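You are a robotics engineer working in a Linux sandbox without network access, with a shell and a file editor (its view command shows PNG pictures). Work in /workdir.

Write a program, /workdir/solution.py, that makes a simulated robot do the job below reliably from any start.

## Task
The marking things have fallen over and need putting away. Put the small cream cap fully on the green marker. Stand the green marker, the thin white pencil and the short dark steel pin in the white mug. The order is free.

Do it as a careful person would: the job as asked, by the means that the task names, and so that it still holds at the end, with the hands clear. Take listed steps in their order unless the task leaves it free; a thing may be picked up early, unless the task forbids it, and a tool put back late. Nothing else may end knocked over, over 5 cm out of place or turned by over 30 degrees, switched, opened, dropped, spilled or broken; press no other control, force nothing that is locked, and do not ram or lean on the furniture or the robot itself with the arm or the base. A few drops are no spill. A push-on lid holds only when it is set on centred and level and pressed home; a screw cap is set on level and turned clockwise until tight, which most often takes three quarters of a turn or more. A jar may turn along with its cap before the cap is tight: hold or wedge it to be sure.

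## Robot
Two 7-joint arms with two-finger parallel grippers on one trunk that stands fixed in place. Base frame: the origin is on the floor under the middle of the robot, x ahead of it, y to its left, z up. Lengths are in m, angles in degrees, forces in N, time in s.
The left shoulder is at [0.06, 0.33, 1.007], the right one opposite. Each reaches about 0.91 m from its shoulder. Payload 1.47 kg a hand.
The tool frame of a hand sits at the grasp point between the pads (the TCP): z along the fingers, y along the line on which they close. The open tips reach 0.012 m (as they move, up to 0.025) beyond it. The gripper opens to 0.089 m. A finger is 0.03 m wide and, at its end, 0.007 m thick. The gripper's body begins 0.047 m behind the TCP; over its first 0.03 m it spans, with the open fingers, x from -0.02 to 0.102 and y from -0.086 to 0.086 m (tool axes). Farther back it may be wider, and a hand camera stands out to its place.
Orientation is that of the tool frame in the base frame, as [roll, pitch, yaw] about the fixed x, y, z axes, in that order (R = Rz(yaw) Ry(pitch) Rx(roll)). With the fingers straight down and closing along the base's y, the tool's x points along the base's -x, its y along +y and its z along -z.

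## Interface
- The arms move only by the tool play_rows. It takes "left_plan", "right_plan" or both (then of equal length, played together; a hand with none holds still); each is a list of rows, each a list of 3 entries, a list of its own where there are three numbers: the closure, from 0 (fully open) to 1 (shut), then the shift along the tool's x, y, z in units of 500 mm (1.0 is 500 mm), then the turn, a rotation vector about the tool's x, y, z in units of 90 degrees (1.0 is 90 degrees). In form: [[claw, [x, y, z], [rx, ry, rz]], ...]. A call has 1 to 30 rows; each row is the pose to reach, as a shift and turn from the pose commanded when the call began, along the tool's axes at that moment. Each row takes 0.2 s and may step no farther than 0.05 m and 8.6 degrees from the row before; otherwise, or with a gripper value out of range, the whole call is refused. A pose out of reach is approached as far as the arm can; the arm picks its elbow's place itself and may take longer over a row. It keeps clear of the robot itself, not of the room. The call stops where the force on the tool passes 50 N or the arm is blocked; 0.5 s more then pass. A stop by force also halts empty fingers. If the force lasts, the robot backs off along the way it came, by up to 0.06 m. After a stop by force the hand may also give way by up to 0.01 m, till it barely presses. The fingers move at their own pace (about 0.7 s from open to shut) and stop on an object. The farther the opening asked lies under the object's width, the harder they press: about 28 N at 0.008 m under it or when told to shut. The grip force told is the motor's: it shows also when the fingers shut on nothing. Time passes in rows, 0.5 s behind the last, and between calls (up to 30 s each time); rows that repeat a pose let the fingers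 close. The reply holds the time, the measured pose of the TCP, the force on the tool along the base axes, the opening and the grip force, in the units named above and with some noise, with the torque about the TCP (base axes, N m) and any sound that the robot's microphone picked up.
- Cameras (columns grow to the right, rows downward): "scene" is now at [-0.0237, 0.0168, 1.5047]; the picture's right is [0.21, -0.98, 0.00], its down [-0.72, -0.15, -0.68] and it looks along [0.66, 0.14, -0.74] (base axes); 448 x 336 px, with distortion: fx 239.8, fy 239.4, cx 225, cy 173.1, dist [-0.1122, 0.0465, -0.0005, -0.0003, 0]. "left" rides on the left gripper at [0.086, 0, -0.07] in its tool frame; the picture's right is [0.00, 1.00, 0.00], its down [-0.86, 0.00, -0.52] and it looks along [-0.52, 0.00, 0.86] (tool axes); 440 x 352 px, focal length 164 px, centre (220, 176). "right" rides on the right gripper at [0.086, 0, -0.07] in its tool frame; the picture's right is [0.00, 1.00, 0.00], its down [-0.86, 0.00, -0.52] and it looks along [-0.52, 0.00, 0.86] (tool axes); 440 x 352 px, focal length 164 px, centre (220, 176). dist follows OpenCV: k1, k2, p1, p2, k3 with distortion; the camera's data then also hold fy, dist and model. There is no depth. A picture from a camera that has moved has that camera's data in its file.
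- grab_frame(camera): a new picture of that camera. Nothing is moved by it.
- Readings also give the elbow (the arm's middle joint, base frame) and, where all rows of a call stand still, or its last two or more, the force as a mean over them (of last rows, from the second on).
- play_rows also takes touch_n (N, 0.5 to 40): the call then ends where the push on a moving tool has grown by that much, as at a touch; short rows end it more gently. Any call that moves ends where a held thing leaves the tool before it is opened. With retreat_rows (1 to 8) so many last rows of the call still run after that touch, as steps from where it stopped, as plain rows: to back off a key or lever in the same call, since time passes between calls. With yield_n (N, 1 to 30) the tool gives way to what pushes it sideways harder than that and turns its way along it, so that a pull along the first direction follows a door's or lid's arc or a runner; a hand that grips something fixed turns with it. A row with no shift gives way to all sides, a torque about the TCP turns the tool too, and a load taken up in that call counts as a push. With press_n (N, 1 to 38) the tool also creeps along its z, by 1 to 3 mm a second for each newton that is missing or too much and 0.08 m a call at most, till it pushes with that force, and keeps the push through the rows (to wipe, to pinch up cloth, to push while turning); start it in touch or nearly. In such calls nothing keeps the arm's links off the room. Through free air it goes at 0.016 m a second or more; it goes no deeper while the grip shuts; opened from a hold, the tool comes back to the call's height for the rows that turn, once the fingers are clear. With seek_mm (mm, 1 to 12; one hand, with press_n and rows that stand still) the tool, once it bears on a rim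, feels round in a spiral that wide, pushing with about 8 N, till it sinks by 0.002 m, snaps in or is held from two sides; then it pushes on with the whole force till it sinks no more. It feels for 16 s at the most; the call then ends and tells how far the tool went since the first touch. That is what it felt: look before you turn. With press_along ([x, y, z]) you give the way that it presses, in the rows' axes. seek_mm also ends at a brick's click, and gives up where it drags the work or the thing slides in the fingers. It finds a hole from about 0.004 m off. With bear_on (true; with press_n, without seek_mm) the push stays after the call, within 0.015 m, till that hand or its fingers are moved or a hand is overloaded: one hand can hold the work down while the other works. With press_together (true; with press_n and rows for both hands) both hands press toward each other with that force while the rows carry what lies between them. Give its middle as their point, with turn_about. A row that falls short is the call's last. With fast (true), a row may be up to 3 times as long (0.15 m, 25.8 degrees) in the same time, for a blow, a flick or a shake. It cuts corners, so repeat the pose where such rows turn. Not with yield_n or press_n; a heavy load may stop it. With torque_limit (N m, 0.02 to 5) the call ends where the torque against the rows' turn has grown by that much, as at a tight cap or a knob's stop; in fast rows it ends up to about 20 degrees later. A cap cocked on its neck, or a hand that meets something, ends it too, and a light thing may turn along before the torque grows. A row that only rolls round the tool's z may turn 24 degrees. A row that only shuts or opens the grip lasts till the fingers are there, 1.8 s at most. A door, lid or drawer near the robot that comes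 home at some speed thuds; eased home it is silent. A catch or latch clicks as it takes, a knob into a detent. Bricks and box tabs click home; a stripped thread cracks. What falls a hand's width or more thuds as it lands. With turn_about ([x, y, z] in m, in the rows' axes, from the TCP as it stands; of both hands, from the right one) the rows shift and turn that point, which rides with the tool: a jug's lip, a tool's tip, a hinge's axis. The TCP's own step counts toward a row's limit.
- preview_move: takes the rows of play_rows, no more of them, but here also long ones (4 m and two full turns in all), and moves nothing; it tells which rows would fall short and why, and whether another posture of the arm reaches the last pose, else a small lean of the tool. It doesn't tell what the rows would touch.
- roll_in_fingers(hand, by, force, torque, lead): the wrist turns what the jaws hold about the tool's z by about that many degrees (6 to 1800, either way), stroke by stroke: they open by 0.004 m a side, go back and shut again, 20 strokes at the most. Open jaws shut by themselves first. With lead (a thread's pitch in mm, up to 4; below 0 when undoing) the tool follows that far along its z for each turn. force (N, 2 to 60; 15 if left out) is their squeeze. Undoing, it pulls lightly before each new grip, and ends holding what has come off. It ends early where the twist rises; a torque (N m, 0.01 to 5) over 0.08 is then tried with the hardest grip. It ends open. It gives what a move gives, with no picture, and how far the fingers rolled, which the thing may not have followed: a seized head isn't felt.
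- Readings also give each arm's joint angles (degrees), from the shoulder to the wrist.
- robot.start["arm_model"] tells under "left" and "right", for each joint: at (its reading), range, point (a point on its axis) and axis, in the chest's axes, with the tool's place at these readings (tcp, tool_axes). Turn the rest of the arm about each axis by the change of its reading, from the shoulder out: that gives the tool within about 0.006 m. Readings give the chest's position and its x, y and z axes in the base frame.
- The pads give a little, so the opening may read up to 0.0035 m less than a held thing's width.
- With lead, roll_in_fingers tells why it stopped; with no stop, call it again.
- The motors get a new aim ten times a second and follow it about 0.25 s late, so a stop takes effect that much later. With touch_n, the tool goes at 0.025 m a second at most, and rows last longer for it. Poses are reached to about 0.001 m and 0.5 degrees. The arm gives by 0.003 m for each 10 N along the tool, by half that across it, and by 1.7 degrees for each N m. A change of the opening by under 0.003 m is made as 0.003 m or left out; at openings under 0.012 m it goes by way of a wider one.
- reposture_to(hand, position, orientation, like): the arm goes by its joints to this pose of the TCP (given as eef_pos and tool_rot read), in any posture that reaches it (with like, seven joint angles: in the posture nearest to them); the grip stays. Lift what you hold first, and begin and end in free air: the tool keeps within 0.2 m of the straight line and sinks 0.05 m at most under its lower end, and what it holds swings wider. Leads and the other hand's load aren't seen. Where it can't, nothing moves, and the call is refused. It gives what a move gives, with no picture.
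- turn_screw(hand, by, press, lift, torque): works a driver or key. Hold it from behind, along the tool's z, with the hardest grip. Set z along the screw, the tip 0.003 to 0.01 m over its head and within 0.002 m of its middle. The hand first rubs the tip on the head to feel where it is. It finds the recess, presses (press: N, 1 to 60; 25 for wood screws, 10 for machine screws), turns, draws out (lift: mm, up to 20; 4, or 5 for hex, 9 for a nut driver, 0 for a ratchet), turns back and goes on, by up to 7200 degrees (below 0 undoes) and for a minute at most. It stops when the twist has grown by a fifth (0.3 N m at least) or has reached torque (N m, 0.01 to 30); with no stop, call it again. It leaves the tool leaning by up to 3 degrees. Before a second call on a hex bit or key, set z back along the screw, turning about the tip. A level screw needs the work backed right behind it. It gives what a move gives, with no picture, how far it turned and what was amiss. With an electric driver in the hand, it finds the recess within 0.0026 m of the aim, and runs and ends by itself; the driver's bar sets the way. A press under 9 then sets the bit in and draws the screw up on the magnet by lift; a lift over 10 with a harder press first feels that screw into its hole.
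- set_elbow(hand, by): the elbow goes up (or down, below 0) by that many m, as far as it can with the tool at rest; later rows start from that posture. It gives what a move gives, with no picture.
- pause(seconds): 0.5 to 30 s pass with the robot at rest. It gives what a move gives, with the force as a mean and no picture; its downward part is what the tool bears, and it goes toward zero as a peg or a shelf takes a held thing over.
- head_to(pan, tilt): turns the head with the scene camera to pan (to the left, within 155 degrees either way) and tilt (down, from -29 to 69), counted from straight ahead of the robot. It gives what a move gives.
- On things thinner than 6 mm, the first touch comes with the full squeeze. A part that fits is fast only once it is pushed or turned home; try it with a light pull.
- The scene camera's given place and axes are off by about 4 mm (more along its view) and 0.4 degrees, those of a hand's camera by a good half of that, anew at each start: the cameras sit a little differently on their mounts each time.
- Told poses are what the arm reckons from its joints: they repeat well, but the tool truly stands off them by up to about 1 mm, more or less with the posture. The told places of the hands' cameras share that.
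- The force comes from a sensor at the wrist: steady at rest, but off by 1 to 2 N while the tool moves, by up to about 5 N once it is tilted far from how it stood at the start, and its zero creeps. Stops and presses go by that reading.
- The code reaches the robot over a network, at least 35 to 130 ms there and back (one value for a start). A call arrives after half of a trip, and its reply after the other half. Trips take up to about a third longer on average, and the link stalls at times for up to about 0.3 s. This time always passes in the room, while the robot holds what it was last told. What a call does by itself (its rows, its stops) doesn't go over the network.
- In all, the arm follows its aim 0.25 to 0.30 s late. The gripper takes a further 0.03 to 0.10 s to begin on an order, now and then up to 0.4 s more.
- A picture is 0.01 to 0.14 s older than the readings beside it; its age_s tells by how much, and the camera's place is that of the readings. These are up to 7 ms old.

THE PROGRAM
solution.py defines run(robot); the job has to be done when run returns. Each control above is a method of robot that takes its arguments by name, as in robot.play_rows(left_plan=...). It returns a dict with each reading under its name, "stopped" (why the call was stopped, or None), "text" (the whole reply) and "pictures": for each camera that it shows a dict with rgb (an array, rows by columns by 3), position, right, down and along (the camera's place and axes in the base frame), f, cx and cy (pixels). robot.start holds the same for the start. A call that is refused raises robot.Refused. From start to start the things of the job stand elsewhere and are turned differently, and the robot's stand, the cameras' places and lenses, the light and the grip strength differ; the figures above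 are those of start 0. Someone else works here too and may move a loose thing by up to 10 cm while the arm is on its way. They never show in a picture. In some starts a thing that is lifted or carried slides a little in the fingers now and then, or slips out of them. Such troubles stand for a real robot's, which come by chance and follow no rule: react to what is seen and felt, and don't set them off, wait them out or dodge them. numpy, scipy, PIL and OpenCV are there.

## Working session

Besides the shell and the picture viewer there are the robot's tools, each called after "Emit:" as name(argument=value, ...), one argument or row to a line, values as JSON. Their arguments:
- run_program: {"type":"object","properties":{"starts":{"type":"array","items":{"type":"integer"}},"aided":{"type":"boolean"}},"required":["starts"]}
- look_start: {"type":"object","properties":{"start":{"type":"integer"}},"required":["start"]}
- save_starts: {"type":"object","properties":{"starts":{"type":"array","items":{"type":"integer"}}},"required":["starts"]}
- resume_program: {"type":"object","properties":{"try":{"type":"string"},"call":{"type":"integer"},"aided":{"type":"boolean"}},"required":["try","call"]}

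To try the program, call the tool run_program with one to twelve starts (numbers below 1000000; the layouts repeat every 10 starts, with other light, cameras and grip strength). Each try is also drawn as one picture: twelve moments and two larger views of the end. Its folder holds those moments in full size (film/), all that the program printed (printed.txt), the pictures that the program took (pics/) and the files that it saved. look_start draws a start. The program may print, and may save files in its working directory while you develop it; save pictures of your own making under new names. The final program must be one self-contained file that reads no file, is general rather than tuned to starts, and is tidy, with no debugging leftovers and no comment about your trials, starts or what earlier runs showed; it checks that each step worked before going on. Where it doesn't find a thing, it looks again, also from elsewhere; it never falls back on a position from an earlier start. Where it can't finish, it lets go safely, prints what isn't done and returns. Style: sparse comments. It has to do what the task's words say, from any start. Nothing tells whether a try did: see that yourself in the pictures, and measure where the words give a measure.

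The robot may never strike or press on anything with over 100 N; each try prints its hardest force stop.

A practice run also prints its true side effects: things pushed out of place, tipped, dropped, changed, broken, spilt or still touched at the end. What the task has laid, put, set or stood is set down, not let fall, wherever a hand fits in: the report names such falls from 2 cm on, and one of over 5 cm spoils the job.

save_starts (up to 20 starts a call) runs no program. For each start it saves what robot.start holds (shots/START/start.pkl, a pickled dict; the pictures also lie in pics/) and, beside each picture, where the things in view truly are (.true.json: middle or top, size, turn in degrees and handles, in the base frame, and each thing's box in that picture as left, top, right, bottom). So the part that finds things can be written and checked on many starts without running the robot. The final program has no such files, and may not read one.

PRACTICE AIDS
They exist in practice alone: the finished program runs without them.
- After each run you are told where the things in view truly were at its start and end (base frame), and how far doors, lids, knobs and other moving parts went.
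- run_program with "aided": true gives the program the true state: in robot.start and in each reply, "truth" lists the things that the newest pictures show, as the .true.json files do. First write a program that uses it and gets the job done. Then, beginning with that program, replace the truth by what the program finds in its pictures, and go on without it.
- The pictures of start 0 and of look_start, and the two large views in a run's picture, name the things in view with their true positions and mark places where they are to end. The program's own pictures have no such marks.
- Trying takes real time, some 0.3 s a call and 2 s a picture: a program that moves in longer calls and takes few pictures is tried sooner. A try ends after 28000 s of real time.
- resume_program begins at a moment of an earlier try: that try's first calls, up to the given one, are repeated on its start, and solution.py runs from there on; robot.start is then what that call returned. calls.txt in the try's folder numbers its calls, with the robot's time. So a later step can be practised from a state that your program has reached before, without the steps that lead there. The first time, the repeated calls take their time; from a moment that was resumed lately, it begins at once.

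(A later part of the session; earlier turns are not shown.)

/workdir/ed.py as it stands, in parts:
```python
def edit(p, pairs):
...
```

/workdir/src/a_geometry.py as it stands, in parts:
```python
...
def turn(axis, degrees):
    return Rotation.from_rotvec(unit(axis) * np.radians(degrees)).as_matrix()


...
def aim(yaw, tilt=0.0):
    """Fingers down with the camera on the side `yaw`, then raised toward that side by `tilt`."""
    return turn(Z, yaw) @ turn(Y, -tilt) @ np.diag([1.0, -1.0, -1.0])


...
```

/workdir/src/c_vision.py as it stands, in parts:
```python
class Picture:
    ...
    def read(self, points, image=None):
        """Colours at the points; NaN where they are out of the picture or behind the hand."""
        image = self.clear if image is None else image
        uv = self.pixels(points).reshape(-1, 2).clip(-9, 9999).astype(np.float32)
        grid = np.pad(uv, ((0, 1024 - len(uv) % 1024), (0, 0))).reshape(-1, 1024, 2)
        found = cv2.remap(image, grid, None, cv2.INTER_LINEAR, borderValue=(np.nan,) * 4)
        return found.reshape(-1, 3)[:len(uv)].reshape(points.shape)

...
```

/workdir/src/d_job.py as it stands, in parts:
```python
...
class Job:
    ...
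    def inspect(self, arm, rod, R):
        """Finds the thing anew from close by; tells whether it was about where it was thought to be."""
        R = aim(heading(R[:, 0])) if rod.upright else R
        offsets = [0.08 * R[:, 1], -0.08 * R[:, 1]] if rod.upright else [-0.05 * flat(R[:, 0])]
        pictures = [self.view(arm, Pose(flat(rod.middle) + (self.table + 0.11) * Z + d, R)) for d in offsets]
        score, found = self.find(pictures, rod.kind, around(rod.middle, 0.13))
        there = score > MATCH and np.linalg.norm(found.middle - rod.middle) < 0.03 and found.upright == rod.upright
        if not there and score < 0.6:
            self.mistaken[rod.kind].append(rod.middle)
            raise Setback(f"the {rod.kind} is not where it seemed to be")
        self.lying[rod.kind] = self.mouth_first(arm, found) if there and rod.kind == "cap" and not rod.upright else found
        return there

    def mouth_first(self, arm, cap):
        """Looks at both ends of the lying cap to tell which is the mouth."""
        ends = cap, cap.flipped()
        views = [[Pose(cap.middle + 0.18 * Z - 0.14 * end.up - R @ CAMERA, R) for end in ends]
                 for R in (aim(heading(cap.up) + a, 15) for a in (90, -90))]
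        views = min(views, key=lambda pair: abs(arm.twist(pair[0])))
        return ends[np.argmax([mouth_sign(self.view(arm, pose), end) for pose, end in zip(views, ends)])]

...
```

```bash
cd /workdir && sed -n 420,700p src/d_job.py; cat src/z_main.py; cat src/e_dev.py
```

```text
        self.lying[rod.kind] = rod
        arm.slide(0.04 * Z, 0.008)

    # ---- capping

    def over(self, marker, left_pose, gap):
        """The right hand's pose with the cap in line over the marker's tip, the two hands closing crosswise."""
        arm, load = self.right, self.right.load
        side = unit(np.cross(marker.up, left_pose.R[:, 1]))
        own = np.column_stack([load.up, Y, np.cross(load.up, Y)])
        turns = [np.column_stack([marker.up, y, np.cross(marker.up, y)]) @ own.T for y in (side, -side)]
        poses = [Pose(marker.top + gap * marker.up - R @ load.foot, R) for R in turns]
        return min(poses, key=lambda pose: arm.strain(pose) + abs(arm.twist(pose)) / 300)

    def stations(self):
        """Poses for the left hand in which it holds the marker out, low over the table."""
        left, right = self.arms
        if right.load.up[2] < -0.8:  # the right hand comes down along the marker
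            turns = [(aim(yaw, tilt), abs(yaw + 60) / 200 + abs(tilt - 65) / 100)
                     for yaw, tilt in product((-60, -30, -90), (65, 45))]
        else:  # the hands come from its two sides
            turns = [(aim(yaw, tilt) @ turn(X, 45), abs(yaw) / 200 + abs(tilt - 30) / 100)
                     for yaw, tilt in product((0, -25, 25), (30, 45))]
        for spot, (R, cost) in product(self.free_spots(12), turns):
            pose = Pose(spot + 0.025 * Z - R @ left.load.foot, R)
            met = self.over(left.load.in_base(pose), pose, -SEAT)
            points = np.vstack([pose.to_base(left.outline()), met.to_base(right.outline())])
            yield (cost + left.strain(pose) + right.strain(met) + np.linalg.norm(flat(spot) - self.home)
                   + short_of(self.leeway(points).min(), 0.03)
                   + short_of(min(self.clearance(points).min(), points[:, 2].min() - self.table), 0.015)), pose

    def line_up(self, before, marker, cap):
        """Each hand's camera sees how far the other hand's thing is off; tells whether the marker's tip was seen."""
        left, right = self.arms
        for _ in range(5):
            goal = self.over(left.held, left.pose, GAP)
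            self.go(right, goal)
            right.settle(goal)
            score, seen = fit_newcomer(left.look(), before, cap.in_base(right.pose), right.pose, 0.022, 0.021, 0.008)
            if score > 0.45:
                right.load = seen.in_tool(right.pose)
            if (right.held.foot - left.held.top) @ left.held.up < GAP - 0.004:
                continue  # the cap hides the tip
            score, seen = fit_held_marker(right.look(), marker.in_base(left.pose), left.pose)
            if score < 0.15:
                return False
            if score > 0.42:
                seen.foot = seen.at((left.held.top - seen.top) @ seen.up)
                left.load = seen.in_tool(left.pose)
            miss = np.cross(right.held.foot - left.held.top, left.held.up)
            if np.linalg.norm(miss) < 0.0012 and angle(right.held.up, left.held.up) < 4:
                break
        return True

    def press_cap(self, offset):
        """Pushes the cap over the tip till it snaps or seats, and backs off if it does neither."""
        left, right = self.arms
        marker = left.held
        goal = self.over(marker, left.pose, 0.006)
        right.settle(goal.moved(goal.R[:, 1] * offset[0] + left.pose.R[:, 1] * offset[1]))
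        start, zero = right.pose, right.read("wrist_force")

        def depth():
            return (left.held.top - right.held.foot) @ marker.up

        def push():
            return np.subtract(right.read("wrist_force"), zero) @ marker.up

        right.slide(-(0.006 + SEAT - 0.003) * marker.up, 0.003, touch_n=4)
        snapped = "snap" in right.heard
        if depth() > SEAT - 0.012 or push() < 2:
            for _ in range(14):
                astray = depth() > SEAT + 0.012 or (push() > 5 and depth() < SEAT - 0.012)
                if astray or push() > (10 if snapped else 24):
                    break
                right.slide(-(0.0015 if snapped else 0.003) * marker.up)
                snapped = snapped or "snap" in right.heard
        self.capped = snapped or (push() > 20 and abs(depth() - SEAT) < 0.003)
        if not self.capped:
            right.play(right.line(right.pose, start, 0.008))
        for _ in range(12):
            if not self.capped or push() < 2:
                break
            right.slide(np.clip(push() * 0.0004, 0.001, 0.004) * marker.up)
        self.check_loads()

    def cap_marker(self):
        left, right = self.arms
        self.pick("cap", keep=False)
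        self.pick("marker")
        self.pick("cap")
        _, station = cheapest(self.stations())
        waiting = self.over(left.load.in_base(station), station, GAP).moved(-0.12 * Y)
        self.go(right, self.lifted_clear(right, waiting), 0.02)
        self.go(left, station)
        before, marker, cap = left.look(), left.load, right.load
        for offset in 0.0015 * np.array([(0, 0), (0, 0), (1, 0), (-1, 0), (0, 1), (0, -1)]):
            if self.capped or not self.line_up(before, marker, cap):
                break
            self.press_cap(offset)
        if not self.capped:
            self.go(right, self.lifted_clear(right, waiting), 0.02)
            left.slide(0.04 * Z)  # the marker may have slid down to the table
            raise Setback("the cap did not go on")
        left.load.kind = "capped marker"
        right.grip(0.03)
        right.slide(-0.06 * right.pose.R[:, 2])
        self.put_down(left)

    # ---- standing things in the mug

    def holding(self, arm, rod, R):
        """The pose near the orientation R in which the arm holds its load as `rod` stands in the mug."""
        R = swing(R @ arm.load.up, rod.up) @ R
        return Pose(self.mug + rod.foot - R @ arm.load.foot, R)

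    def stances(self, arm, avoid):
        """Ways to set the held thing down in the mug so that it leans steeply against the rim."""
        kind, other = arm.load.kind, self.other(arm)
        gap = 0.005 if kind == "pin" else 0.002
        out = MUG_INNER - RADIUS[kind] - gap - (MUG_HEIGHT - MUG_FLOOR) * np.tan(np.radians(LEAN[kind]))
        outline = np.vstack([hand_points(opening) for opening in np.linspace(2 * RADIUS[kind], RELEASE[kind], 3)])
        ahead = heading(self.mug - arm.shoulder)
        for side in range(0, 360, 15):
            rod = Rod(kind, out * toward(side) + MUG_FLOOR * Z, turn(Z, side) @ turn(Y, LEAN[kind]) @ Z)
            apart = min([1] + [o.distance(rod.points()).min() for o in self.stood.values()])
            cost = 2 * short_of(apart, 0.025) + sum(angle(toward(side), flat(a.up)) < 40 for a in avoid)
            for swerve in (30, 37, 44):  # a level hand that points straight ahead would flip the wrist over
                pose = self.holding(arm, rod, aim(ahead - arm.sign * swerve, 90))
                points = pose.to_base(outline)
                yield (cost + max(arm.strain(pose), arm.strain(pose.moved(RISE))) + abs(swerve - 37) / 200
                       + short_of(self.clearance(points).min(), 0.008) + short_of(other.distance(points).min(), 0.03)
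                       + short_of(points[:, 2].min() - self.table, 0.03) + 0.5 * pose.R[2, 2]
                       + 0.2 * abs(toward(side) @ pose.R[:, 1])), rod, pose

    def lookouts(self, arm, work):
        """Poses from which this hand's camera sees the mug, and side on what the other hand holds over it."""
        other = self.other(arm)
        for yaw, distance in product(-arm.sign * np.arange(20, 121, 10), (0.23, 0.27, 0.32)):
            R = aim(yaw, 60)
            pose = Pose(self.mug + MUG_HEIGHT * Z + distance * (0.74 * Z - 0.67 * toward(yaw)) - R @ CAMERA, R)
            points = pose.to_base(hand_points(OPEN))
            gap = min(other.distance(points, at).min() for at in (work, work.moved(RISE), other.pose))
            yield (arm.strain(pose) + 2 * short_of(gap, 0.04) + short_of(self.leeway(points).min(), 0.01)
                   + 3 * distance - abs(toward(yaw) @ work.R[:, 1])), pose

    def let_go(self, arm, rod):
        """Leans the thing on the rim and draws the open fingers straight back, as rising ones might catch it."""
        arm.slide(0.001 * rod.up + 0.003 * (rod.kind != "pin") * unit(flat(rod.up)), 0.002)
        arm.grip(RELEASE[rod.kind])
        back = unit(np.maximum(-arm.pose.R[:, 2], [-1, -1, 0]))
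        arm.slide(0.03 * back, 0.006)
        arm.slide(0.065 * back)
        arm.grip(OPEN)
        arm.slide(0.04 * Z)

    def stand(self, arm):
        kind, other, avoid = arm.load.kind, self.other(arm), []
        if arm.load.up[0] < 0:  # a pin taken by its other end
            arm.load = arm.load.flipped()
        _, rod, pose = cheapest(self.stances(arm, avoid))
        self.go(arm, self.lifted_clear(arm, pose.moved(RISE - 0.085 * X)), 0.02)
        other.grip(OPEN)
        self.go(other, cheapest(self.lookouts(other, pose))[1], 0.03)
        before = other.look()
        self.mug = self.locate_mug([before])
        for _ in range(6):
            pose = self.holding(arm, rod, pose.R)
            self.go(arm, pose.moved(RISE))
            picture, held = other.look(), arm.held
            if np.linalg.norm(self.locate_mug([picture]) - self.mug) > 0.006:
                raise Setback("the mug has moved")
            score, seen = fit_newcomer(picture, before, held, arm.pose, 0.07, 0, 0.002)
            if score < (0.35 if kind == "pencil" else 0.5):
                raise Setback(f"the {kind} is not seen in the hand")
            if np.linalg.norm(seen.foot - held.foot) > 0.005:
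                arm.load = seen.in_tool(arm.pose)
            else:
                arm.settle(pose.moved(RISE))
                above = self.lower(arm, pose, 0.008, 0.016, rod.up)
                # A touch that comes early at several places is the floor: the thing has slid in the fingers.
                if not arm.holds(kind) or (above is not None and above < 0.008 + 0.005 * len(avoid)):
                    break
                avoid.append(rod)
                arm.play(arm.line(arm.pose, pose.moved(RISE), 0.015))
            _, rod, pose = cheapest(self.stances(arm, avoid))
        else:
            raise Setback(f"found no way down into the mug for the {kind}")
        self.let_go(arm, rod)
        pictures = [other.look(), arm.look()]
        self.mug = self.locate_mug(pictures[:1])
        score, rod = find_in_mug(pictures, self.mug, kind, rod)
        if score < STOOD_MATCH[kind]:
            raise Setback(f"the {kind} is not seen in the mug")
        self.stood[kind] = rod

    # ---- the whole job

    def free_hands(self):
        for arm in reversed(self.arms):
            if arm.pose.p[2] < self.table + 0.08:
                arm.slide(0.05 * Z)
        for arm in reversed(self.arms):
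            if arm.load is not None:
                self.put_down(arm)

    def undone(self):
        return ["cap"] * (not self.capped) + [kind for kind in IN_MUG if kind not in self.stood]

    def do(self, step):
        needed = ["marker", "cap"] if step == "cap" else [step]
        for kind in needed:
            if kind not in self.lying:
                raise NotFound(f"the {kind} is not to be seen")
        if step == "cap":
            self.cap_marker()
        elif self.mug is None:
            raise NotFound("the mug is not to be seen")
        else:
            self.stand(self.pick(step))

    def recount(self):
        """Whether the long things still stand in the mug; they may hide the pin, which is too short to fall out."""
        long = set(self.stood) - {"pin"}
        missing = long - set(self.look_in_mug(long))
        for kind in missing:
            del self.stood[kind]
        return not missing

    def work(self):
        failures, known, checked = Counter(), False, False
        while True:
            steps = [step for step in self.undone() if self.capped or step != "capped marker"]
            steps += ["check"] * (bool(self.stood) and not checked)
            step = next((step for step in steps if failures[step] < PATIENCE), None)
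            if step is None:
                break
            try:
                if not known:
                    self.free_hands()
                    self.survey()
                    known = True
                elif step == "check":
                    failures[step] += 4
                    checked = known = self.recount()
                else:
                    checked = False
                    self.do(step)
            except (Setback, self.robot.Refused) as why:
                print(f"{why}; looking again")
                failures[step] += 6 if isinstance(why, NotFound) else 1
                known = False

    def finish(self):
        for _ in range(3):
            with suppress(Setback, self.robot.Refused):
                self.free_hands()
        for arm in self.arms:
            with suppress(Setback, self.robot.Refused):
                if arm.load is not None:  # no free place was reached: straight down to the first touch
                    arm.slide((self.table - arm.pose.p[2]) * Z, 0.01, touch_n=3)
                    arm.grip(RELEASE["pencil"])
                    arm.slide(0.1 * Z)
                self.make_way(arm)
        for step in self.undone():
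            print("Not done:", "the cap is not on the marker" if step == "cap" else f"the {step} is not in the mug")


def run(robot):
    job = Job(robot)
    try:
        job.work()
    finally:
        job.finish()

import pickle, sys, traceback, time
NAMES = {"pin": "steel pin", "pencil": "mechanical pencil", "marker": "timber marker", "cap": "marker cap", "capped marker": "timber marker"}
FAULT = globals().get('FAULT', None)
class Spy:
    def __init__(s, robot):
        s._r = robot; s.start = robot.start; s.Refused = robot.Refused; s.T = {t['name']: t for t in robot.start.get('truth', [])}; s.job = None; s.low = 9; s.rel = {}; s.k = 0; s.log = open('log.txt', 'w')
    def say(s, *a):
        print(f'[{s.k}]', *a, file=s.log, flush=True)
    def __getattr__(s, name):
        def call(**kw):
            try: rep = getattr(s._r, name)(**kw); s.k += 1
            except s.Refused as e: s.say('REFUSED', name, e); raise
            if name == 'set_elbow': s.say('elbow', kw['hand'], round(kw['by'], 3), rep[kw['hand'] + '_elbow'], np.round(rep[kw['hand'] + '_joint angles']).astype(int).tolist())
            s.low = min(s.low, *[rep.get(x + '_elbow', [0, 0, 9])[2] for x in ('left', 'right')])
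            new = {t['name']: t for t in rep.get('truth', [])}
            if rep.get('heard') or (rep['stopped'] and 'as much as was asked' not in rep['stopped']): s.say('heard', rep.get('heard'), 'stop', (rep['stopped'] or '')[:110])
            held = {}
            for arm in s.job.arms:
                if arm.load is not None and arm.side + '_eef_pos' in rep:
                    held[NAMES[arm.load.kind]] = Pose(np.array(rep[arm.side + '_eef_pos']), Rotation.from_euler('xyz', rep[arm.side + '_tool_rot'], degrees=True).as_matrix()), arm
            mine = {NAMES[a.load.kind] for a in s.job.arms if a.load} | ({'marker cap'} if s.job.capped else set())
            for n, t in new.items():
                if n in held:
                    pose, arm = held[n]
                    r = pose.R.T @ (np.array(t['centre']) - pose.p); key = (n, arm.side)
                    if key not in s.rel or np.linalg.norm(r - s.rel[key]) > 0.003:
                        m = arm.load.middle if arm.load.kind != 'capped marker' else None
                        s.say('in hand', n, arm.side, np.round(r * 1000, 1), 'model', None if m is None else np.round(m * 1000, 1), 'tilt', t['tilt'], 'exp', round(angle(pose.R @ arm.load.up, Z)), 'op', rep[arm.side + '_opening']); s.rel[key] = r
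                elif n in s.T and np.linalg.norm(np.subtract(t['centre'], s.T[n]['centre'])) > 0.0025 and n not in mine:
                    s.say('MOVED', n, s.T[n]['centre'], '->', t['centre'], 'yaw', s.T[n]['yaw'], t['yaw'], 'tilt', s.T[n]['tilt'], t['tilt'], sys._getframe(3).f_code.co_name, sys._getframe(4).f_code.co_name)
            s.T.update(new)
            return rep
        return call

def instrument(spy):
    G = globals(); count = [0]
    def verr(kind, rod):
        t = spy.T.get(NAMES[kind])
        if t is None or rod is None or rod.foot is None: return ''
        mid = rod.at(LENGTH['marker'] / 2) if kind == 'capped marker' else rod.middle
        return f"err {np.round((mid - t['centre']) * 1000, 1)} tilt {t['tilt']} hd {heading(rod.up):.0f}/{(t['yaw'] + 270) % 360 - 180:.0f}"
    def wrap(name, fmt):
        f = G[name]
        def g(*a, **k):
            r = f(*a, **k)
            if sys._getframe(1).f_code.co_name not in ('find_lying', '<genexpr>', '<listcomp>') or name == 'mouth_sign': spy.say(name, sys._getframe(1).f_code.co_name, fmt(a, r))
            return r
        G[name] = g
    wrap('find_lying', lambda a, r: f'{a[1]} n={len(a[0])} {r[0]:.2f} {verr(a[1], r[1])}')
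    wrap('fit_lying', lambda a, r: f'{a[1].kind} {r[0]:.2f} {verr(a[1].kind, r[1])}')
    wrap('find_standing_cap', lambda a, r: f'n={len(a[0])} {r[0]:.2f} {verr("cap", r[1])}')
    def mugerr(m):
        t = spy.T.get('water mug')
        return '' if t is None or m is None else np.round((m - (np.array(t['centre']) - 0.016 * toward(t['yaw'])))[:2] * 1000, 1)
    wrap('find_mug', lambda a, r: f'n={len(a[0])} {r[0]:.2f} {mugerr(r[1])} table {a[1]:.4f}')
    wrap('find_in_mug', lambda a, r: f'{a[2]} n={len(a[0])} {r[0]:.2f} lean {angle(r[1].up, Z):.0f} true {spy.T.get(NAMES[a[2]], {}).get("tilt")}')
    wrap('mouth_sign', lambda a, r: f'{r:.2f} hd {heading(a[1].up):.0f}')
    wrap('fit_newcomer', lambda a, r: f'{a[2].kind} {r[0]:.2f} dfoot {np.round(a[3].R.T @ (r[1].foot - a[2].foot) * 1000, 1)} dang {angle(r[1].up, a[2].up):.1f}')
    wrap('fit_held_marker', lambda a, r: f'{r[0]:.2f} dtop {np.round(a[2].R.T @ (r[1].top - a[1].top) * 1000, 1)} dang {angle(r[1].up, a[1].up):.1f}')
    look = Arm.look
    def look2(arm):
        P = look(arm); count[0] += 1
        names = [sys._getframe(k).f_code.co_name for k in range(1, 4)]
        tag = [n for n in names if n not in ('view', '<listcomp>')][0]
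        job = spy.job
        pickle.dump(dict(rgb=np.round(np.exp(P.whole) - 10).astype(np.uint8), f=P.f, centre=P.centre, side=arm.side, truth=dict(spy.T), shift=np.median(arm.shifts, axis=0), k=spy.k, table=job.table, mug=job.mug,
                         rods={k: (r.foot, r.up) for k, r in job.lying.items()}, stood=list(job.stood), loads={a.side: (a.load.kind, a.load.foot, a.load.up) for a in job.arms if a.load},
                         state={k: v for k, v in job.state.items() if k not in ('pictures', 'truth', 'text', 'arm_model')}), open(f'p{count[0]:03d}_{tag}.pkl', 'wb'))
        return P
    Arm.look = look2
    def trace(name, fmt=lambda a, r: ''):
        f = getattr(Job, name)
        def g(*a, **k):
            if name in ('stand', 'pick', 'survey', 'cap_marker', 'put_down'): checkpoint(a[0], spy, name)
            try: r = f(*a, **k)
            except Setback as e:
                if 'get there' in str(e) and not getattr(e, 'told', 0): spy.say([x.read('joint angles') for x in a[0].arms], [x.read('eef_pos') for x in a[0].arms])
                if not getattr(e, 'told', 0): spy.say('SETBACK', name, e); e.told = 1
                raise
            spy.say('done', name, fmt(a, r)); return r
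        setattr(Job, name, g)
    trace('choose_grasp', lambda a, r: f'{a[1]} {r[0].side} {r[2]} interim {r[3]} cost {cheapest(a[0].grasps(a[0].lying[a[1]]))[0]:.2f} yaw {heading(r[1].R[:, 0]):.0f}')
    route = Job.route
    def route2(job, arm, goal):
        way = route(job, arm, goal); start = arm.pose
        r = job.room(arm, [p for a, b in zip([start] + way, way) for p in arm.line(a, b, 0.012)]).min(1)
        if r[3] < 0.012 or min(r[0], r[2]) < -0.001: spy.say('TIGHT', arm.side, sys._getframe(2).f_code.co_name, np.round(r * 1000), 'start', np.round(job.room(arm, [start]).min(1) * 1000), 'goal', np.round(job.room(arm, [goal]).min(1) * 1000))
        return way
    Job.route = route2
    trace('lower', lambda a, r: r if r is None else round(r * 1000, 1))
    trace('press_cap', lambda a, r: a[0].capped)
    for n in ('survey', 'pick', 'grasp', 'put_down', 'cap_marker', 'stand', 'unwind'): trace(n)

def checkpoint(job, spy, name):
    pack = lambda r: r and (r.kind, r.foot.tolist(), r.up.tolist())
    d = dict(k=spy.k, table=float(job.table), felt=job.table_felt, capped=job.capped, mug=None if job.mug is None else job.mug.tolist(), home=None if job.home is None else job.home.tolist(),
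             lying=[pack(r) for r in job.lying.values()], stood=[pack(r) for r in job.stood.values()], arms=[(a.asked, pack(a.load), np.array(a.shifts).tolist()) for a in job.arms], T=spy.T,
             margin=None if job.margin is None else np.round(job.margin(grid(0, 0.005)), 3).tolist())
    open(f'ck{spy.k:03d}_{name}.txt', 'w').write(repr(d))

def restored(spy, d):
    job = Job.__new__(Job); job.robot = spy; job.state = dict(spy.start); spy.k = d['k']; spy.T = {**d['T'], **spy.T}
    job.left, job.right = job.arms = [Arm(spy, job.state, side) for side in ("left", "right")]
    rod = lambda t: t and Rod(t[0], np.array(t[1]), np.array(t[2]))
    job.table, job.table_felt, job.capped = d['table'], d['felt'], d['capped']; job.mug, job.home = np.array(d['mug']), np.array(d['home'])
    job.lying, job.stood = ({t[0]: rod(t) for t in d[n]} for n in ('lying', 'stood')); job.mistaken = defaultdict(list); job.decoy = lambda *a: 0
    for a, (asked, load, shifts) in zip(job.arms, d['arms']): a.asked, a.load, a.shifts = asked, rod(load), [np.array(x) for x in shifts]
    M = np.array(d['margin'])
    job.margin = lambda at: ndimage.map_coordinates(M, np.moveaxis(at[..., :2] - SEARCH[:, 0], -1, 0) / 0.005, order=1, cval=-1)
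    return job

def run(robot):
    spy = Spy(robot); instrument(spy); t0 = time.process_time()
    job = restored(spy, CK) if 'CK' in globals() else Job(spy); spy.job = job
    try:
        if not (FAULT and FAULT(job, spy)): job.work(); job.finish()
    except Exception:
        spy.say('CRASH', traceback.format_exc()); print('CRASH')
    spy.say('END', {k.split()[-1]: (v['tilt'], v['foot_top_z'][0]) for k, v in spy.T.items() if 'board' not in k}, 'low', spy.low, 'cpu', round(time.process_time() - t0), 'time', job.state['time_s'])
```

```bash
cd /workdir && cat src/c_vision.py; cat /tmp/f5.py /tmp/f2.py /tmp/none.py; cat sm.sh res.sh ed.py
```

```text
class Picture:
    """A hand camera's picture, read in log colours at points of the room."""

    def __init__(self, data, pose, opening, shift=np.zeros(3)):
        self.pose, self.eye, self.axes = pose, pose.to_base(CAMERA + shift), CAMERA_AXES @ pose.R.T
        self.f, self.centre = data["f"], np.array([data["cx"], data["cy"]]) - 0.5
        self.whole = np.log(np.asarray(data["rgb"], np.float32) + 10)
        hand = np.zeros(self.whole.shape[:2], np.uint8)
        hand[int(0.81 * len(hand)):] = 1
        for box in hand_boxes(opening)[3:]:
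            corners = self.pixels(pose.to_base(np.array(list(product(*np.reshape(box, (3, 2)))))))
            cv2.fillConvexPoly(hand, cv2.convexHull(corners.round().astype(np.int32)), 1)
        self.clear = np.where(hand[..., None], np.nan, self.whole).astype(np.float32)

    def pixels(self, points):
        local = (points - self.eye) @ self.axes.T
        return self.centre + self.f * local[..., :2] / np.maximum(local[..., 2:], 1e-4)

    def read(self, points, image=None):
        """Colours at the points; NaN where they are out of the picture or behind the hand."""
        image = self.clear if image is None else image
        uv = self.pixels(points).reshape(-1, 2).clip(-9, 9999).astype(np.float32)
        grid = np.pad(uv, ((0, 1024 - len(uv) % 1024), (0, 0))).reshape(-1, 1024, 2)
        found = cv2.remap(image, grid, None, cv2.INTER_LINEAR, borderValue=(np.nan,) * 4)
        return found.reshape(-1, 3)[:len(uv)].reshape(points.shape)

    def shows(self, points):
        return np.isnan(self.read(points)).mean() < 0.4


def best_of(fits):
    return max(fits, key=lambda fit: fit[0])


def in_parts(score, points):
    """Scores many points a part at a time, to spare memory."""
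    return np.concatenate([score(part) for part in np.array_split(points, 1 + len(points) // 1000)])


def climb(score, start, steps, rounds=5, reach=2):
    """Maximises `score`, which takes many rows of parameters, on ever finer grids."""
    best, steps = np.asarray(start, float), np.asarray(steps, float)
    grid = np.array(list(product(range(-reach, reach + 1), repeat=len(best))))
    for _ in range(rounds):
        tried = best + grid * steps
        scores = score(tried)
        best, steps = tried[np.argmax(scores)], steps / 2
    return best, scores.max()


def camera_shift(picture, opening):
    """How far the camera sits off its told place, from the outline of the open fingertips."""
    w, (x, z), t = opening / 2, (0.015, 0.012), np.linspace(0.15, 0.85, 8)[:, None]
    edges = [([x, w, z], [-x, w, z], [0, -1, 0]), ([x, w, z], [x, w + 0.0074, z], [0, 0, 1]),
             ([x, w + 0.0074, z], [x, w + 0.0074, z - 0.015], [0, 1, 0])]
    points, outward = (np.vstack([v, v * [1, -1, 1]]) for v in np.hstack(
        [[a + t * np.subtract(b, a), np.tile(n, (len(t), 1))] for a, b, n in edges]))
    light = np.exp(picture.whole / 2)

    def score(shifts):
        near = points - shifts[:, None]
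        inner, outer = (picture.read(picture.pose.to_base(near + k * outward), light).mean(-1)
                        for k in (-0.0008, 0.0008))
        return (outer - inner).mean(1)

    return climb(score, np.zeros(3), [0.0015] * 3, reach=5)[0]


# Colours are compared as (darker, bluer, greener) than what lies beside a thing.
TINTS = np.array([[-1 / 3, -1 / 3, -1 / 3], [-1.5, -1.5, 3], [-5, 5, 0]], np.float32)
DARK, WHITE, BLUE, GREEN = (0.42, 0.05, 0), (-0.1, 0.62, 0.3), (0.35, 1.4, 0.75), (0.5, 0.06, 0.72)
SHADED_CREAM, LIT_CREAM = (0.26, -0.38, -0.17), (-0.17, 0.1, 0.08)
# What shows of each thing when it lies: (from, to, radius, colour), measured from its foot.
PARTS = {"pin": [(0, 0.095, 0.005, DARK)],
         "pencil": [(0.015, 0.135, 0.0037, WHITE), (0.005, 0.015, 0.002, DARK), (0.135, 0.146, 0.003, BLUE)],
         "marker": [(0.012, 0.108, 0.0065, GREEN), (0.133, 0.138, 0.0014, DARK)],
         "capped marker": [(0.012, 0.108, 0.0065, GREEN), (0.111, 0.162, 0.0048, LIT_CREAM)],
         "cap": [(0.002, 0.053, 0.0048, LIT_CREAM)]}
# The same against the grey inside of the mug; None for a part that may show in any colour.
IN_MUG = {"pin": [(0.012, 0.092, 0.005, (0.39, -0.3, -0.2))],
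          "pencil": [(0.03, 0.13, 0.0037, None), (0.137, 0.144, 0.003, BLUE)],
          "capped marker": [(0.03, 0.106, 0.0065, (0.25, -0.35, 0.45)), (0.113, 0.158, 0.007, None)]}
SEARCH = np.array([[0.26, 0.86], [-0.42, 0.46]])  # what the hands can look over


def known_mean(values, axis):
    known = ~np.isnan(values)
    count = known.sum(axis)
    return np.where(count > 0, np.where(known, values, 0).sum(axis) / np.maximum(count, 1), np.nan)


def cross_section(picture, centres, ways, radius, image=None):
    """The colour of a round bar through these points, and the colours to its two sides."""
    sight = centres - picture.eye
    across = np.cross(ways, sight)
    across /= np.linalg.norm(across, axis=-1, keepdims=True) + 1e-9
    beside = radius + 0.001 + np.linalg.norm(sight, axis=-1, keepdims=True) / picture.f
    inner = sum(picture.read(centres + k * radius * across, image) for k in (-0.65, 0, 0.65)) / 3
    return inner, [picture.read(centres + k * beside * across, image) for k in (-1, 1)]


def likeness(contrast, colour):
    tint, size = contrast @ TINTS.T, np.linalg.norm(colour)
    along = tint @ np.float32(colour / size)
    off = np.sqrt(np.maximum((tint * tint).sum(-1) - along * along, 0))
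    return np.tanh(np.maximum(along - 0.7 * off, 0) / (0.6 * size))


def evidence(pictures, centres, ways, radius, colour, one_sided=0.2):
    """0 to 1 for each point: how much a bar of that colour shows there. NaN where no picture sees it."""
    found = []
    for picture in pictures:
        inner, sides = cross_section(picture, centres, ways, radius)
        a, b = (likeness(inner - side, colour) for side in sides)
        found.append(np.minimum(a, b) + one_sided * np.abs(a - b))
    return known_mean(np.array(found), 0)


def standing_out(picture, centres, ways, radius, image=None):
    """0 to 1 for each point: how much a bar of any colour shows there."""
    inner, sides = cross_section(picture, centres, ways, radius, image)
    a, b = ((inner - side) @ TINTS.T * [1, 0.7, 0.7] for side in sides)
    return np.tanh(np.sqrt(np.maximum((a * b).sum(-1), 0)) / 0.22)


def average(found, unseen=0.35):
    return np.where(np.isnan(found), unseen, found).mean(-1)


def agreed(scores):
    """The mean over the views that see a place; of several views, one alone counts half."""
    return np.nansum(scores, 0) / np.maximum((~np.isnan(scores)).sum(0), min(len(scores), 2))


def grid(height, step, window=SEARCH):
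    x, y = np.meshgrid(*(np.arange(a, b, step) for a, b in window), indexing="ij")
    return np.dstack([x, y, np.full_like(x, height)])


def around(point, reach):
    return np.add.outer(point[:2], [-reach, reach])


def peaks(scores, count, apart):
    tops = np.argwhere((scores == ndimage.maximum_filter(scores, apart)) & (scores > 0.1))
    return [tuple(k) for k in tops[np.argsort(-scores[tuple(tops.T)])[:count]]]


def table_height(pictures, low, high):
    """The height at which two views agree best."""
    details = [p.clear - cv2.GaussianBlur(p.whole, (0, 0), 5) for p in pictures]

    def agreement(height):
        a, b = (p.read(grid(height, 0.004), image).mean(-1).clip(-0.2, 0.2) for p, image in zip(pictures, details))
        both = ~np.isnan(a + b)
        return np.corrcoef(a[both], b[both])[0, 1] if both.sum() > 2000 else -1

    heights = np.arange(low, high, 0.004)
    best = heights[np.argmax([agreement(h) for h in heights])]
    return climb(lambda rows: np.array([agreement(h) for h, in rows]), [best], [0.002], 3)[0][0]


def lying_score(pictures, kind, feet, ups):
    feet, ups = feet[:, None], ups[:, None]
    total = weight = 0
    for a, b, radius, colour in PARTS[kind]:
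        s = np.linspace(a, b, 2 + int((b - a) / 0.002))[:, None]
        share = np.sqrt(b - a)
        total, weight = total + share * average(evidence(pictures, feet + s * ups, ups, radius, colour)), weight + share
    a, b, radius, colour = PARTS[kind][0]
    beyond = [average(evidence(pictures, feet + s[:, None] * ups, ups, radius, colour), 0)
              for s in (a - np.linspace(0.005, 0.014, 4), b + np.linspace(0.013, 0.022, 4))]
    return total / weight - 0.5 * np.maximum(*beyond)


def fit_lying(pictures, rod, slack=0.004):
    """The best match near `rod`, and its score."""
    half = LENGTH[rod.kind] / 2
    middle, side = rod.middle, np.cross(Z, rod.up)

    def place(rows):
        ups = rod.up * np.cos(rows[:, 2:]) + side * np.sin(rows[:, 2:])
        return middle + rows[:, :1] * rod.up + rows[:, 1:2] * side - half * ups, ups

    def score(rows):
        return lying_score(pictures, rod.kind, *place(rows))

    rows = np.array(list(product(np.arange(-slack, slack + 0.001, 0.004), (-0.002, 0, 0.002), (-0.05, 0, 0.05))))
    best, top = climb(score, rows[np.argmax(score(rows))], [0.002, 0.0012, 0.025], 4)
    return top, Rod(rod.kind, *(v[0] for v in place(best[None])))


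def body_evidence(pictures, rods, kind, points, way):
    """How much the thing's main part shows at these points, away from the given rods."""
    found = np.nan_to_num(evidence(pictures, points, way, *PARTS[kind][0][2:]))
    return found * np.all([rod.distance(points) > 0.012 for rod in rods], axis=0)


def find_lying(pictures, kind, table, allowed, decoy, window=SEARCH):
    """`decoy` tells how much the table itself looks like the thing, as its grooves and edges do."""
    a, b = PARTS[kind][0][:2]
    step = 0.002
    points = grid(table + RADIUS[kind], step, window)
    inside, yaws, maps = allowed(points), np.arange(0, 180, 7.5), []
    n = int(min(b - a, 0.07) / step / 2)
    for k, yaw in enumerate(yaws):
        if k % 3 == 0:
            found, where = np.zeros(inside.shape, np.float32), (kind, points[inside], toward(yaw + 7.5))
            found[inside] = body_evidence(pictures, [], *where) - decoy(*where)
        offsets = np.dstack(np.meshgrid(*[np.arange(-n, n + 1.0)] * 2, indexing="ij"))
        line = np.maximum(1 - segment_distance(offsets, -n * toward(yaw)[:2], n * toward(yaw)[:2]), 0)
        maps.append(cv2.filter2D(found, -1, line / line.sum(), borderType=cv2.BORDER_CONSTANT))
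    fits = [(0, None)]
    for k in peaks(np.max(maps, 0), 6, 15):
        way = toward(yaws[np.argmax(maps, 0)[k]])
        starts = [Rod(kind, points[k] - (a + b) / 2 * up, up) for up in (way, -way)[:len(PARTS[kind])]]
        _, rod = best_of(fit_lying(pictures, start, 0.032) for start in starts)
        if allowed(rod.points()).mean() > 0.5:
            # Each view is rated by itself, as they may differ by more than the thing is wide.
            score = agreed([fit_lying([p], rod)[0] if p.shows(rod.points()) else np.nan for p in pictures])
            fits.append((score - max(0, np.mean(decoy(kind, rod.at(np.linspace(a, b, 20)), rod.up)) - 0.15), rod))
    return best_of(fits)


def search(score, height, allowed, window):
    """The best place on a level for something round."""
    points = grid(height, 0.003, window)
    inside = allowed(points)
    scores = np.zeros(inside.shape)
    scores[inside] = in_parts(score, points[inside])
    fits = [climb(score, points[k], [0.0015, 0.0015, 0], 4) for k in peaks(scores, 3, 9)]
    return max(fits, key=lambda fit: fit[1], default=(None, 0))


def find_standing_cap(pictures, table, allowed, window=SEARCH):
    def score(feet):
        found = []
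        for picture in pictures:
            sight = feet - picture.eye
            steep = np.abs(sight[:, 2:]) / (np.linalg.norm(sight[:, :2], axis=1, keepdims=True) + 1e-6)
            bulge = 0.006 * steep
            side, ends = (evidence([picture], feet[:, None] + h[..., None] * Z, Z, 0.0068, SHADED_CREAM) for h in
                          (np.linspace(0.002, 0.052, 11) - 0.8 * bulge,
                           (bulge + 0.004) * [-1, -1.5, 1, 1.5] + [0, 0, 0.055, 0.055]))
            seen = average(side) - 0.6 * np.maximum(average(ends[:, :2], 0), average(ends[:, 2:], 0))
            found.append(np.where((steep[:, 0] < 3.2) & (np.isnan(side).mean(1) < 0.4), seen, np.nan))
        return agreed(found)

    foot, top = search(score, table, allowed, window)
    return top, Rod("cap", foot, Z)


def mouth_sign(picture, cap):
    """Above 0 if the cap's foot end shows the dark mouth, below 0 for the lesser spot of its closed end, else 0."""
    across = np.cross(cap.up, Z)
    middles = cap.at(np.linspace(-0.003, 0.004, 8))[:, None] + np.linspace(-0.002, 0.002, 5)[:, None] * across
    end = picture.read(middles[:, :, None] + 0.0038 * np.array([Z, -Z, across, -across, 0 * Z])).mean((2, 3))
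    back = picture.read(cap.at(np.linspace(0.01, 0.04, 8)) + 0.007 * Z).mean()
    darkness = np.nan_to_num(back - end).max()
    return darkness - 0.75 if darkness > 0.42 else 0


def rim_line(picture, centres):
    """Up to 1 for points all round each mug's rim: how clearly a dark line runs along it there."""
    ring = np.array([toward(a) for a in range(0, 360, 10)])
    points, ways = centres[:, None] + 0.079 * Z + 0.0425 * ring, np.cross(Z, ring)
    sight = points - picture.eye
    step = 1.6 * np.linalg.norm(sight, axis=-1, keepdims=True) / picture.f
    across = np.cross(ways, sight)
    across *= step / np.linalg.norm(across, axis=-1, keepdims=True)

    def light(shift):
        return picture.read(points + shift).mean(-1)

    line, found = light(0), 0
    for side in (across, -across):
        rise, drift = light(side) - line, light((side + step * ways) / 2) - light((side - step * ways) / 2)
        found += rise / np.sqrt(rise ** 2 + 4 * drift ** 2 + 0.05 ** 2) / 2
    return found


def mug_score(picture, centres):
    """By its dark rim, and its near wall, which is warmer in colour than its inside. NaN where it is out of view."""
    rim, near = centres[:, None] + 0.079 * Z, flat(picture.eye - centres)
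    near /= np.linalg.norm(near, axis=1, keepdims=True)
    near = np.stack([near @ turn(Z, a) for a in range(-50, 51, 25)], 1)
    warm = (picture.read(rim + 0.028 * near) - picture.read(rim + 0.041 * near - 0.03 * Z)) @ TINTS[1]
    line = rim_line(picture, centres)
    seen = average(line, 0.2) * (0.5 + 0.5 * average(np.clip(warm / 0.3, 0, 1), 0.5))
    return np.where(np.isnan(line).mean(1) < 0.3, seen, np.nan)


def find_mug(pictures, table, allowed, window=SEARCH):
    """Each view is fitted by itself, as they may differ by more than the rim is wide."""
    points = grid(table, 0.003, window)
    inside = allowed(points)
    maps = np.full((len(pictures), *inside.shape), np.nan)
    maps[:, inside] = [in_parts(partial(mug_score, picture), points[inside]) for picture in pictures]
    maps = np.where(np.isnan(maps), np.nan, ndimage.maximum_filter(np.nan_to_num(maps), (1, 3, 3)))
    k = np.unravel_index(np.argmax(agreed(maps)), inside.shape)
    places, scores = zip(*(climb(lambda rows: np.nan_to_num(mug_score(picture, rows)), points[k], [0.002, 0.002, 0])
                           for picture in pictures))
    place = np.average(places, 0, np.square(scores) + 1e-6)
    return agreed(np.where(np.isnan(maps[:, k[0], k[1]]), np.nan, scores)), place


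def wood_margins(pictures, table, rods=()):
    """A function that tells how far inside the bare table top points are (below 0: outside)."""
    step = 0.005
    points = grid(table, step)
    wood = np.zeros(points.shape[:2], bool)
    for picture in pictures:
        tints = picture.read(points) @ TINTS.T
        off = tints - np.median(tints[tints[..., 0] < np.nanpercentile(tints[..., 0], 25)], axis=0)
        wood |= (off[..., 0] < 0.5) & (np.abs(off[..., 1]) < 0.22)
    for rod in rods:
        wood |= rod.distance(points) < 0.012
    wood = ndimage.binary_opening(ndimage.median_filter(wood, 3), iterations=2)
    margins = step * (ndimage.distance_transform_edt(wood) - ndimage.distance_transform_edt(~wood))
    return lambda at: ndimage.map_coordinates(margins, np.moveaxis(at[..., :2] - SEARCH[:, 0], -1, 0) / step,
                                              order=1, cval=-1)


def fit_held(rod, pose, score, slide, slack, pivot=40):
    """The held rod as it best fits `score`; between flat pads it can only slide and swivel."""
    side = np.cross(pose.R[:, 1], rod.up)
    pad = (pose.to_base(0.018 * Z) - rod.foot) @ rod.up

    def place(rows):
        ups = rod.up * np.cos(rows[:, 2:]) + side * np.sin(rows[:, 2:])
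        return rod.at(pad) + rows[:, 1:2] * side + (rows[:, :1] - pad) * ups, ups

    def rated(rows):
        feet, ups = place(rows)
        return score(feet[:, None], ups[:, None]) - np.abs(rows) @ [2, 4, 0.5]

    rows = np.array(list(product(np.arange(-slide, slide + 1e-4, 0.003), np.arange(-slack, slack + 1e-4, 0.002),
                                 np.radians(np.arange(-pivot, pivot + 1, 1.5)))))
    best, top = climb(rated, rows[np.argmax(rated(rows))], [slide / 8, 0.001, 0.015], 4)
    return top, Rod(rod.kind, *(v[0] for v in place(best[None])))


def fit_newcomer(picture, before, rod, pose, length, slide, slack):
    """A held rod whose lowest `length` has come into view since the earlier picture."""
    radius, change = 0.0068 if rod.kind == "cap" else RADIUS[rod.kind], picture.clear - before.clear
    s = np.linspace(0.011 if rod.kind == "pencil" else 0.001, length, 24)[:, None]

    def score(feet, ups):
        body, beyond = (standing_out(picture, feet + along * ups, ups, radius, change)
                        for along in (s, -np.c_[[0.004, 0.006, 0.009]]))
        return average(body) - 0.25 * average(beyond, 0)

    return fit_held(rod, pose, score, slide, slack)


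def fit_held_marker(picture, marker, pose):
    """The marker's front, as the hand with the cap sees it."""
    def score(feet, ups):
        barrel = feet + np.linspace(0.086, 0.106, 6)[:, None] * ups
        inner, sides = cross_section(picture, barrel, ups, 0.0065, picture.whole)
        green = np.tanh(np.minimum(*((inner - side) @ TINTS[2] for side in sides)) / 0.5)
        inner, sides = cross_section(picture, feet + np.c_[[0.135, 0.138]] * ups, ups, 0.001, picture.whole)
        dark = np.tanh(np.minimum(*((inner - side) @ TINTS[0] for side in sides)) / 0.8)
        return (average(green, 0) + average(dark, 0)) / 2

    return fit_held(marker, pose, score, 0.012, 0.004, 30)


def leanings(kind):
    """Feet and directions for all the ways that the thing can lean in the mug, from the mug's base."""
    reach = MUG_INNER - RADIUS[kind]
    rings = (0, 360), (0.35, 45), (0.7, 15), (1, 15)
    feet = [r * reach * toward(a) for r, step in rings for a in range(0, 360, step)]
    feet, rests = np.moveaxis(list(product(feet, [reach * toward(a) for a in range(0, 360, 6)])), 1, 0)
    height = np.minimum(np.sqrt(LENGTH[kind] ** 2 - ((rests - feet) ** 2).sum(1)), MUG_HEIGHT - MUG_FLOOR)
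    ups = rests - feet + height[:, None] * Z
    return (feet + MUG_FLOOR * Z)[:, None], (ups / np.linalg.norm(ups, axis=1, keepdims=True))[:, None]


def find_in_mug(pictures, mug, kind, expected=None):
    feet, ups = leanings(kind)
    parts, weights = [], []
    for a, b, radius, colour in IN_MUG[kind]:
        points, found, worth = feet + np.linspace(a, b, 3 + int((b - a) / 0.006))[:, None] * ups, [], []
        for picture in pictures:
            sight = picture.eye - mug - points
            rise = np.maximum(MUG_HEIGHT - points[..., 2:], 0) / sight[..., 2:]
            hidden = (rise[..., 0] > 0) & (np.linalg.norm(flat(points + rise * sight), axis=-1) > 0.036)
            seen = (standing_out(picture, mug + points, ups, radius) if colour is None else
                    evidence([picture], mug + points, ups, radius, colour, 0.35))
            found.append(np.where(hidden, np.nan, seen ** 2))
            # Seen end on, any shadow would pass for a rod.
            worth.append(np.linalg.norm(np.cross(sight, ups), axis=-1) / np.linalg.norm(sight, axis=-1))
        found, worth = np.hstack(found), np.hstack(worth)
        parts.append(np.nansum(found * worth, 1) / (0.8 * (~np.isnan(found) * worth).sum(1) + 0.12 * found.shape[1]))
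        weights.append(1 if colour else 0.5)
    scores = np.exp(np.average(np.log(np.add(parts, 0.02)), 0, weights))
    off = 0 if expected is None else expected.distance(feet + np.c_[[0, LENGTH[kind]]] * ups).sum(1)
    best = np.argmax(scores - 2 * off)
    return scores.max(), Rod(kind, feet[best, 0], ups[best, 0])
def FAULT(job, spy):
    import os, re
    n = int(re.search(r'start(\d+)', os.getcwd()).group(1)); rng = np.random.default_rng(n)
    job.survey(); arm = job.pick('cap')
    spot = job.free_spots(60)[rng.integers(60)]
    R = aim(rng.uniform(-30, 120), 40)
    pose = Pose(spot + 0.014 * Z - R @ arm.load.foot, R)
    job.go(arm, pose.moved(0.04 * Z)); arm.slide(-0.04 * Z); arm.grip(0.05); arm.slide(0.06 * Z)
    press = job.press_cap
    def logged(offset):
        r = job.right; a = r.pose
        spy.say('PRESS dist', round(0.64 - r.spare_reach(a), 3), np.round(r.read('joint angles')).astype(int).tolist(), r.read('elbow'), 'z', a.R[:, 2].round(2), 'left', np.round(job.left.read('joint angles')).astype(int).tolist())
        slide = r.slide
        def s2(shift, *x, **k):
            p = r.pose.p; out = slide(shift, *x, **k)
            spy.say('  slide', round(np.linalg.norm(shift) * 1000, 1), 'did', np.round(job.left.pose.R.T @ (r.pose.p - p) * 1000, 1), r.read('wrist_force'), re.sub(r'(?s)time_s.*', '', job.state['text'])[:200].strip()); return out
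        r.slide = s2
        try: press(offset)
        finally: del r.slide
    job.press_cap = logged
    job.stood = {}; undone = job.undone
    job.undone = lambda: [] if job.capped else ['cap']
def FAULT(job, spy):
    import os, re
    n = int(re.search(r'start(\d+)', os.getcwd()).group(1)); rng = np.random.default_rng(n)
    kinds = ['cap', 'marker', 'capped marker', 'pencil', 'pin']
    plan = {k: int(rng.integers(1, {'cap': 5, 'marker': 6, 'capped marker': 9, 'pencil': 7, 'pin': 7}[k])) for k in rng.choice(kinds, 2, replace=False)}
    spy.say('FAULT plan', plan)
    for arm in job.arms:
        def hook(arm=arm, play=arm.play):
            def g(poses, **o):
                r = play(poses, **o)
                if arm.load is not None and arm.load.kind in plan and not o:
                    k = arm.load.kind; plan[k] -= 1
                    if plan[k] <= 0:
                        del plan[k]; load = arm.load
                        spy.say('FAULT drop', k, np.round(arm.pose.p, 3))
                        arm.grip(arm.read('opening') + 0.025); arm.grip(0); arm.load = load
                        return 'the held thing left the tool'
                return r
            arm.play = g
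        hook()
#!/bin/bash
for r in runs/$1_start*; do echo "${r#runs/} $(grep END $r/log.txt | sed -E "s/.*END//; s/'(plate|mug)': \([^)]*\),?//g; s/[{}' ]//g; s/low/ low /; s/cpu.*//")  $(grep -c 'press_cap False' $r/log.txt)"; grep -E "SETBACK|REFUSED|force|blocked|CRASH|thud" $r/log.txt | cut -c1-120 | sed 's/^/     /' | head -8; done
#!/bin/bash
# res.sh RUN CKFILE extra.py
(echo -n "CK = "; cat runs/$1/$2; echo; cat $3) > /tmp/extra.py; ./build.sh /tmp/extra.py
def edit(p, pairs):
    s=open(p).read()
    for a,b in pairs:
        if isinstance(a,tuple):
            i=s.index(a[0]); j=s.index(a[1],i) if a[1] else len(s); s=s[:i]+b+s[j:]
        else:
            assert s.count(a)==1,(a,s.count(a)); s=s.replace(a,b)
    open(p,'w').write(s)
```

```bash
cd /workdir && python - <<'E'
from ed import edit
edit('src/d_job.py', [
("aim(yaw, tilt) @ turn(X, 45)", "aim(yaw, tilt) @ turn(X, -45)"),
("""        self.lying[rod.kind] = self.mouth_first(arm, found) if there and rod.kind == "cap" and not rod.upright else found
""", """        if there and rod.kind == "cap" and not rod.upright:
            found = self.mouth_first(arm, found)
        self.lying[rod.kind] = found
"""),
])
E
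./build.sh /tmp/f5.py; python - <<'E'
import sys; sys.path.insert(0,'/workdir')
import importlib.util
s=open('/workdir/src/a_geometry.py').read(); exec(s)
R=aim(0,30)@turn(X,-45); print(R.round(2))
E
awk 'length>120' src/[a-dz]*.py
```

```text
1573 solution.py
[[ 0.87 -0.35  0.35]
 [ 0.   -0.71 -0.71]
 [ 0.5   0.61 -0.61]]
```

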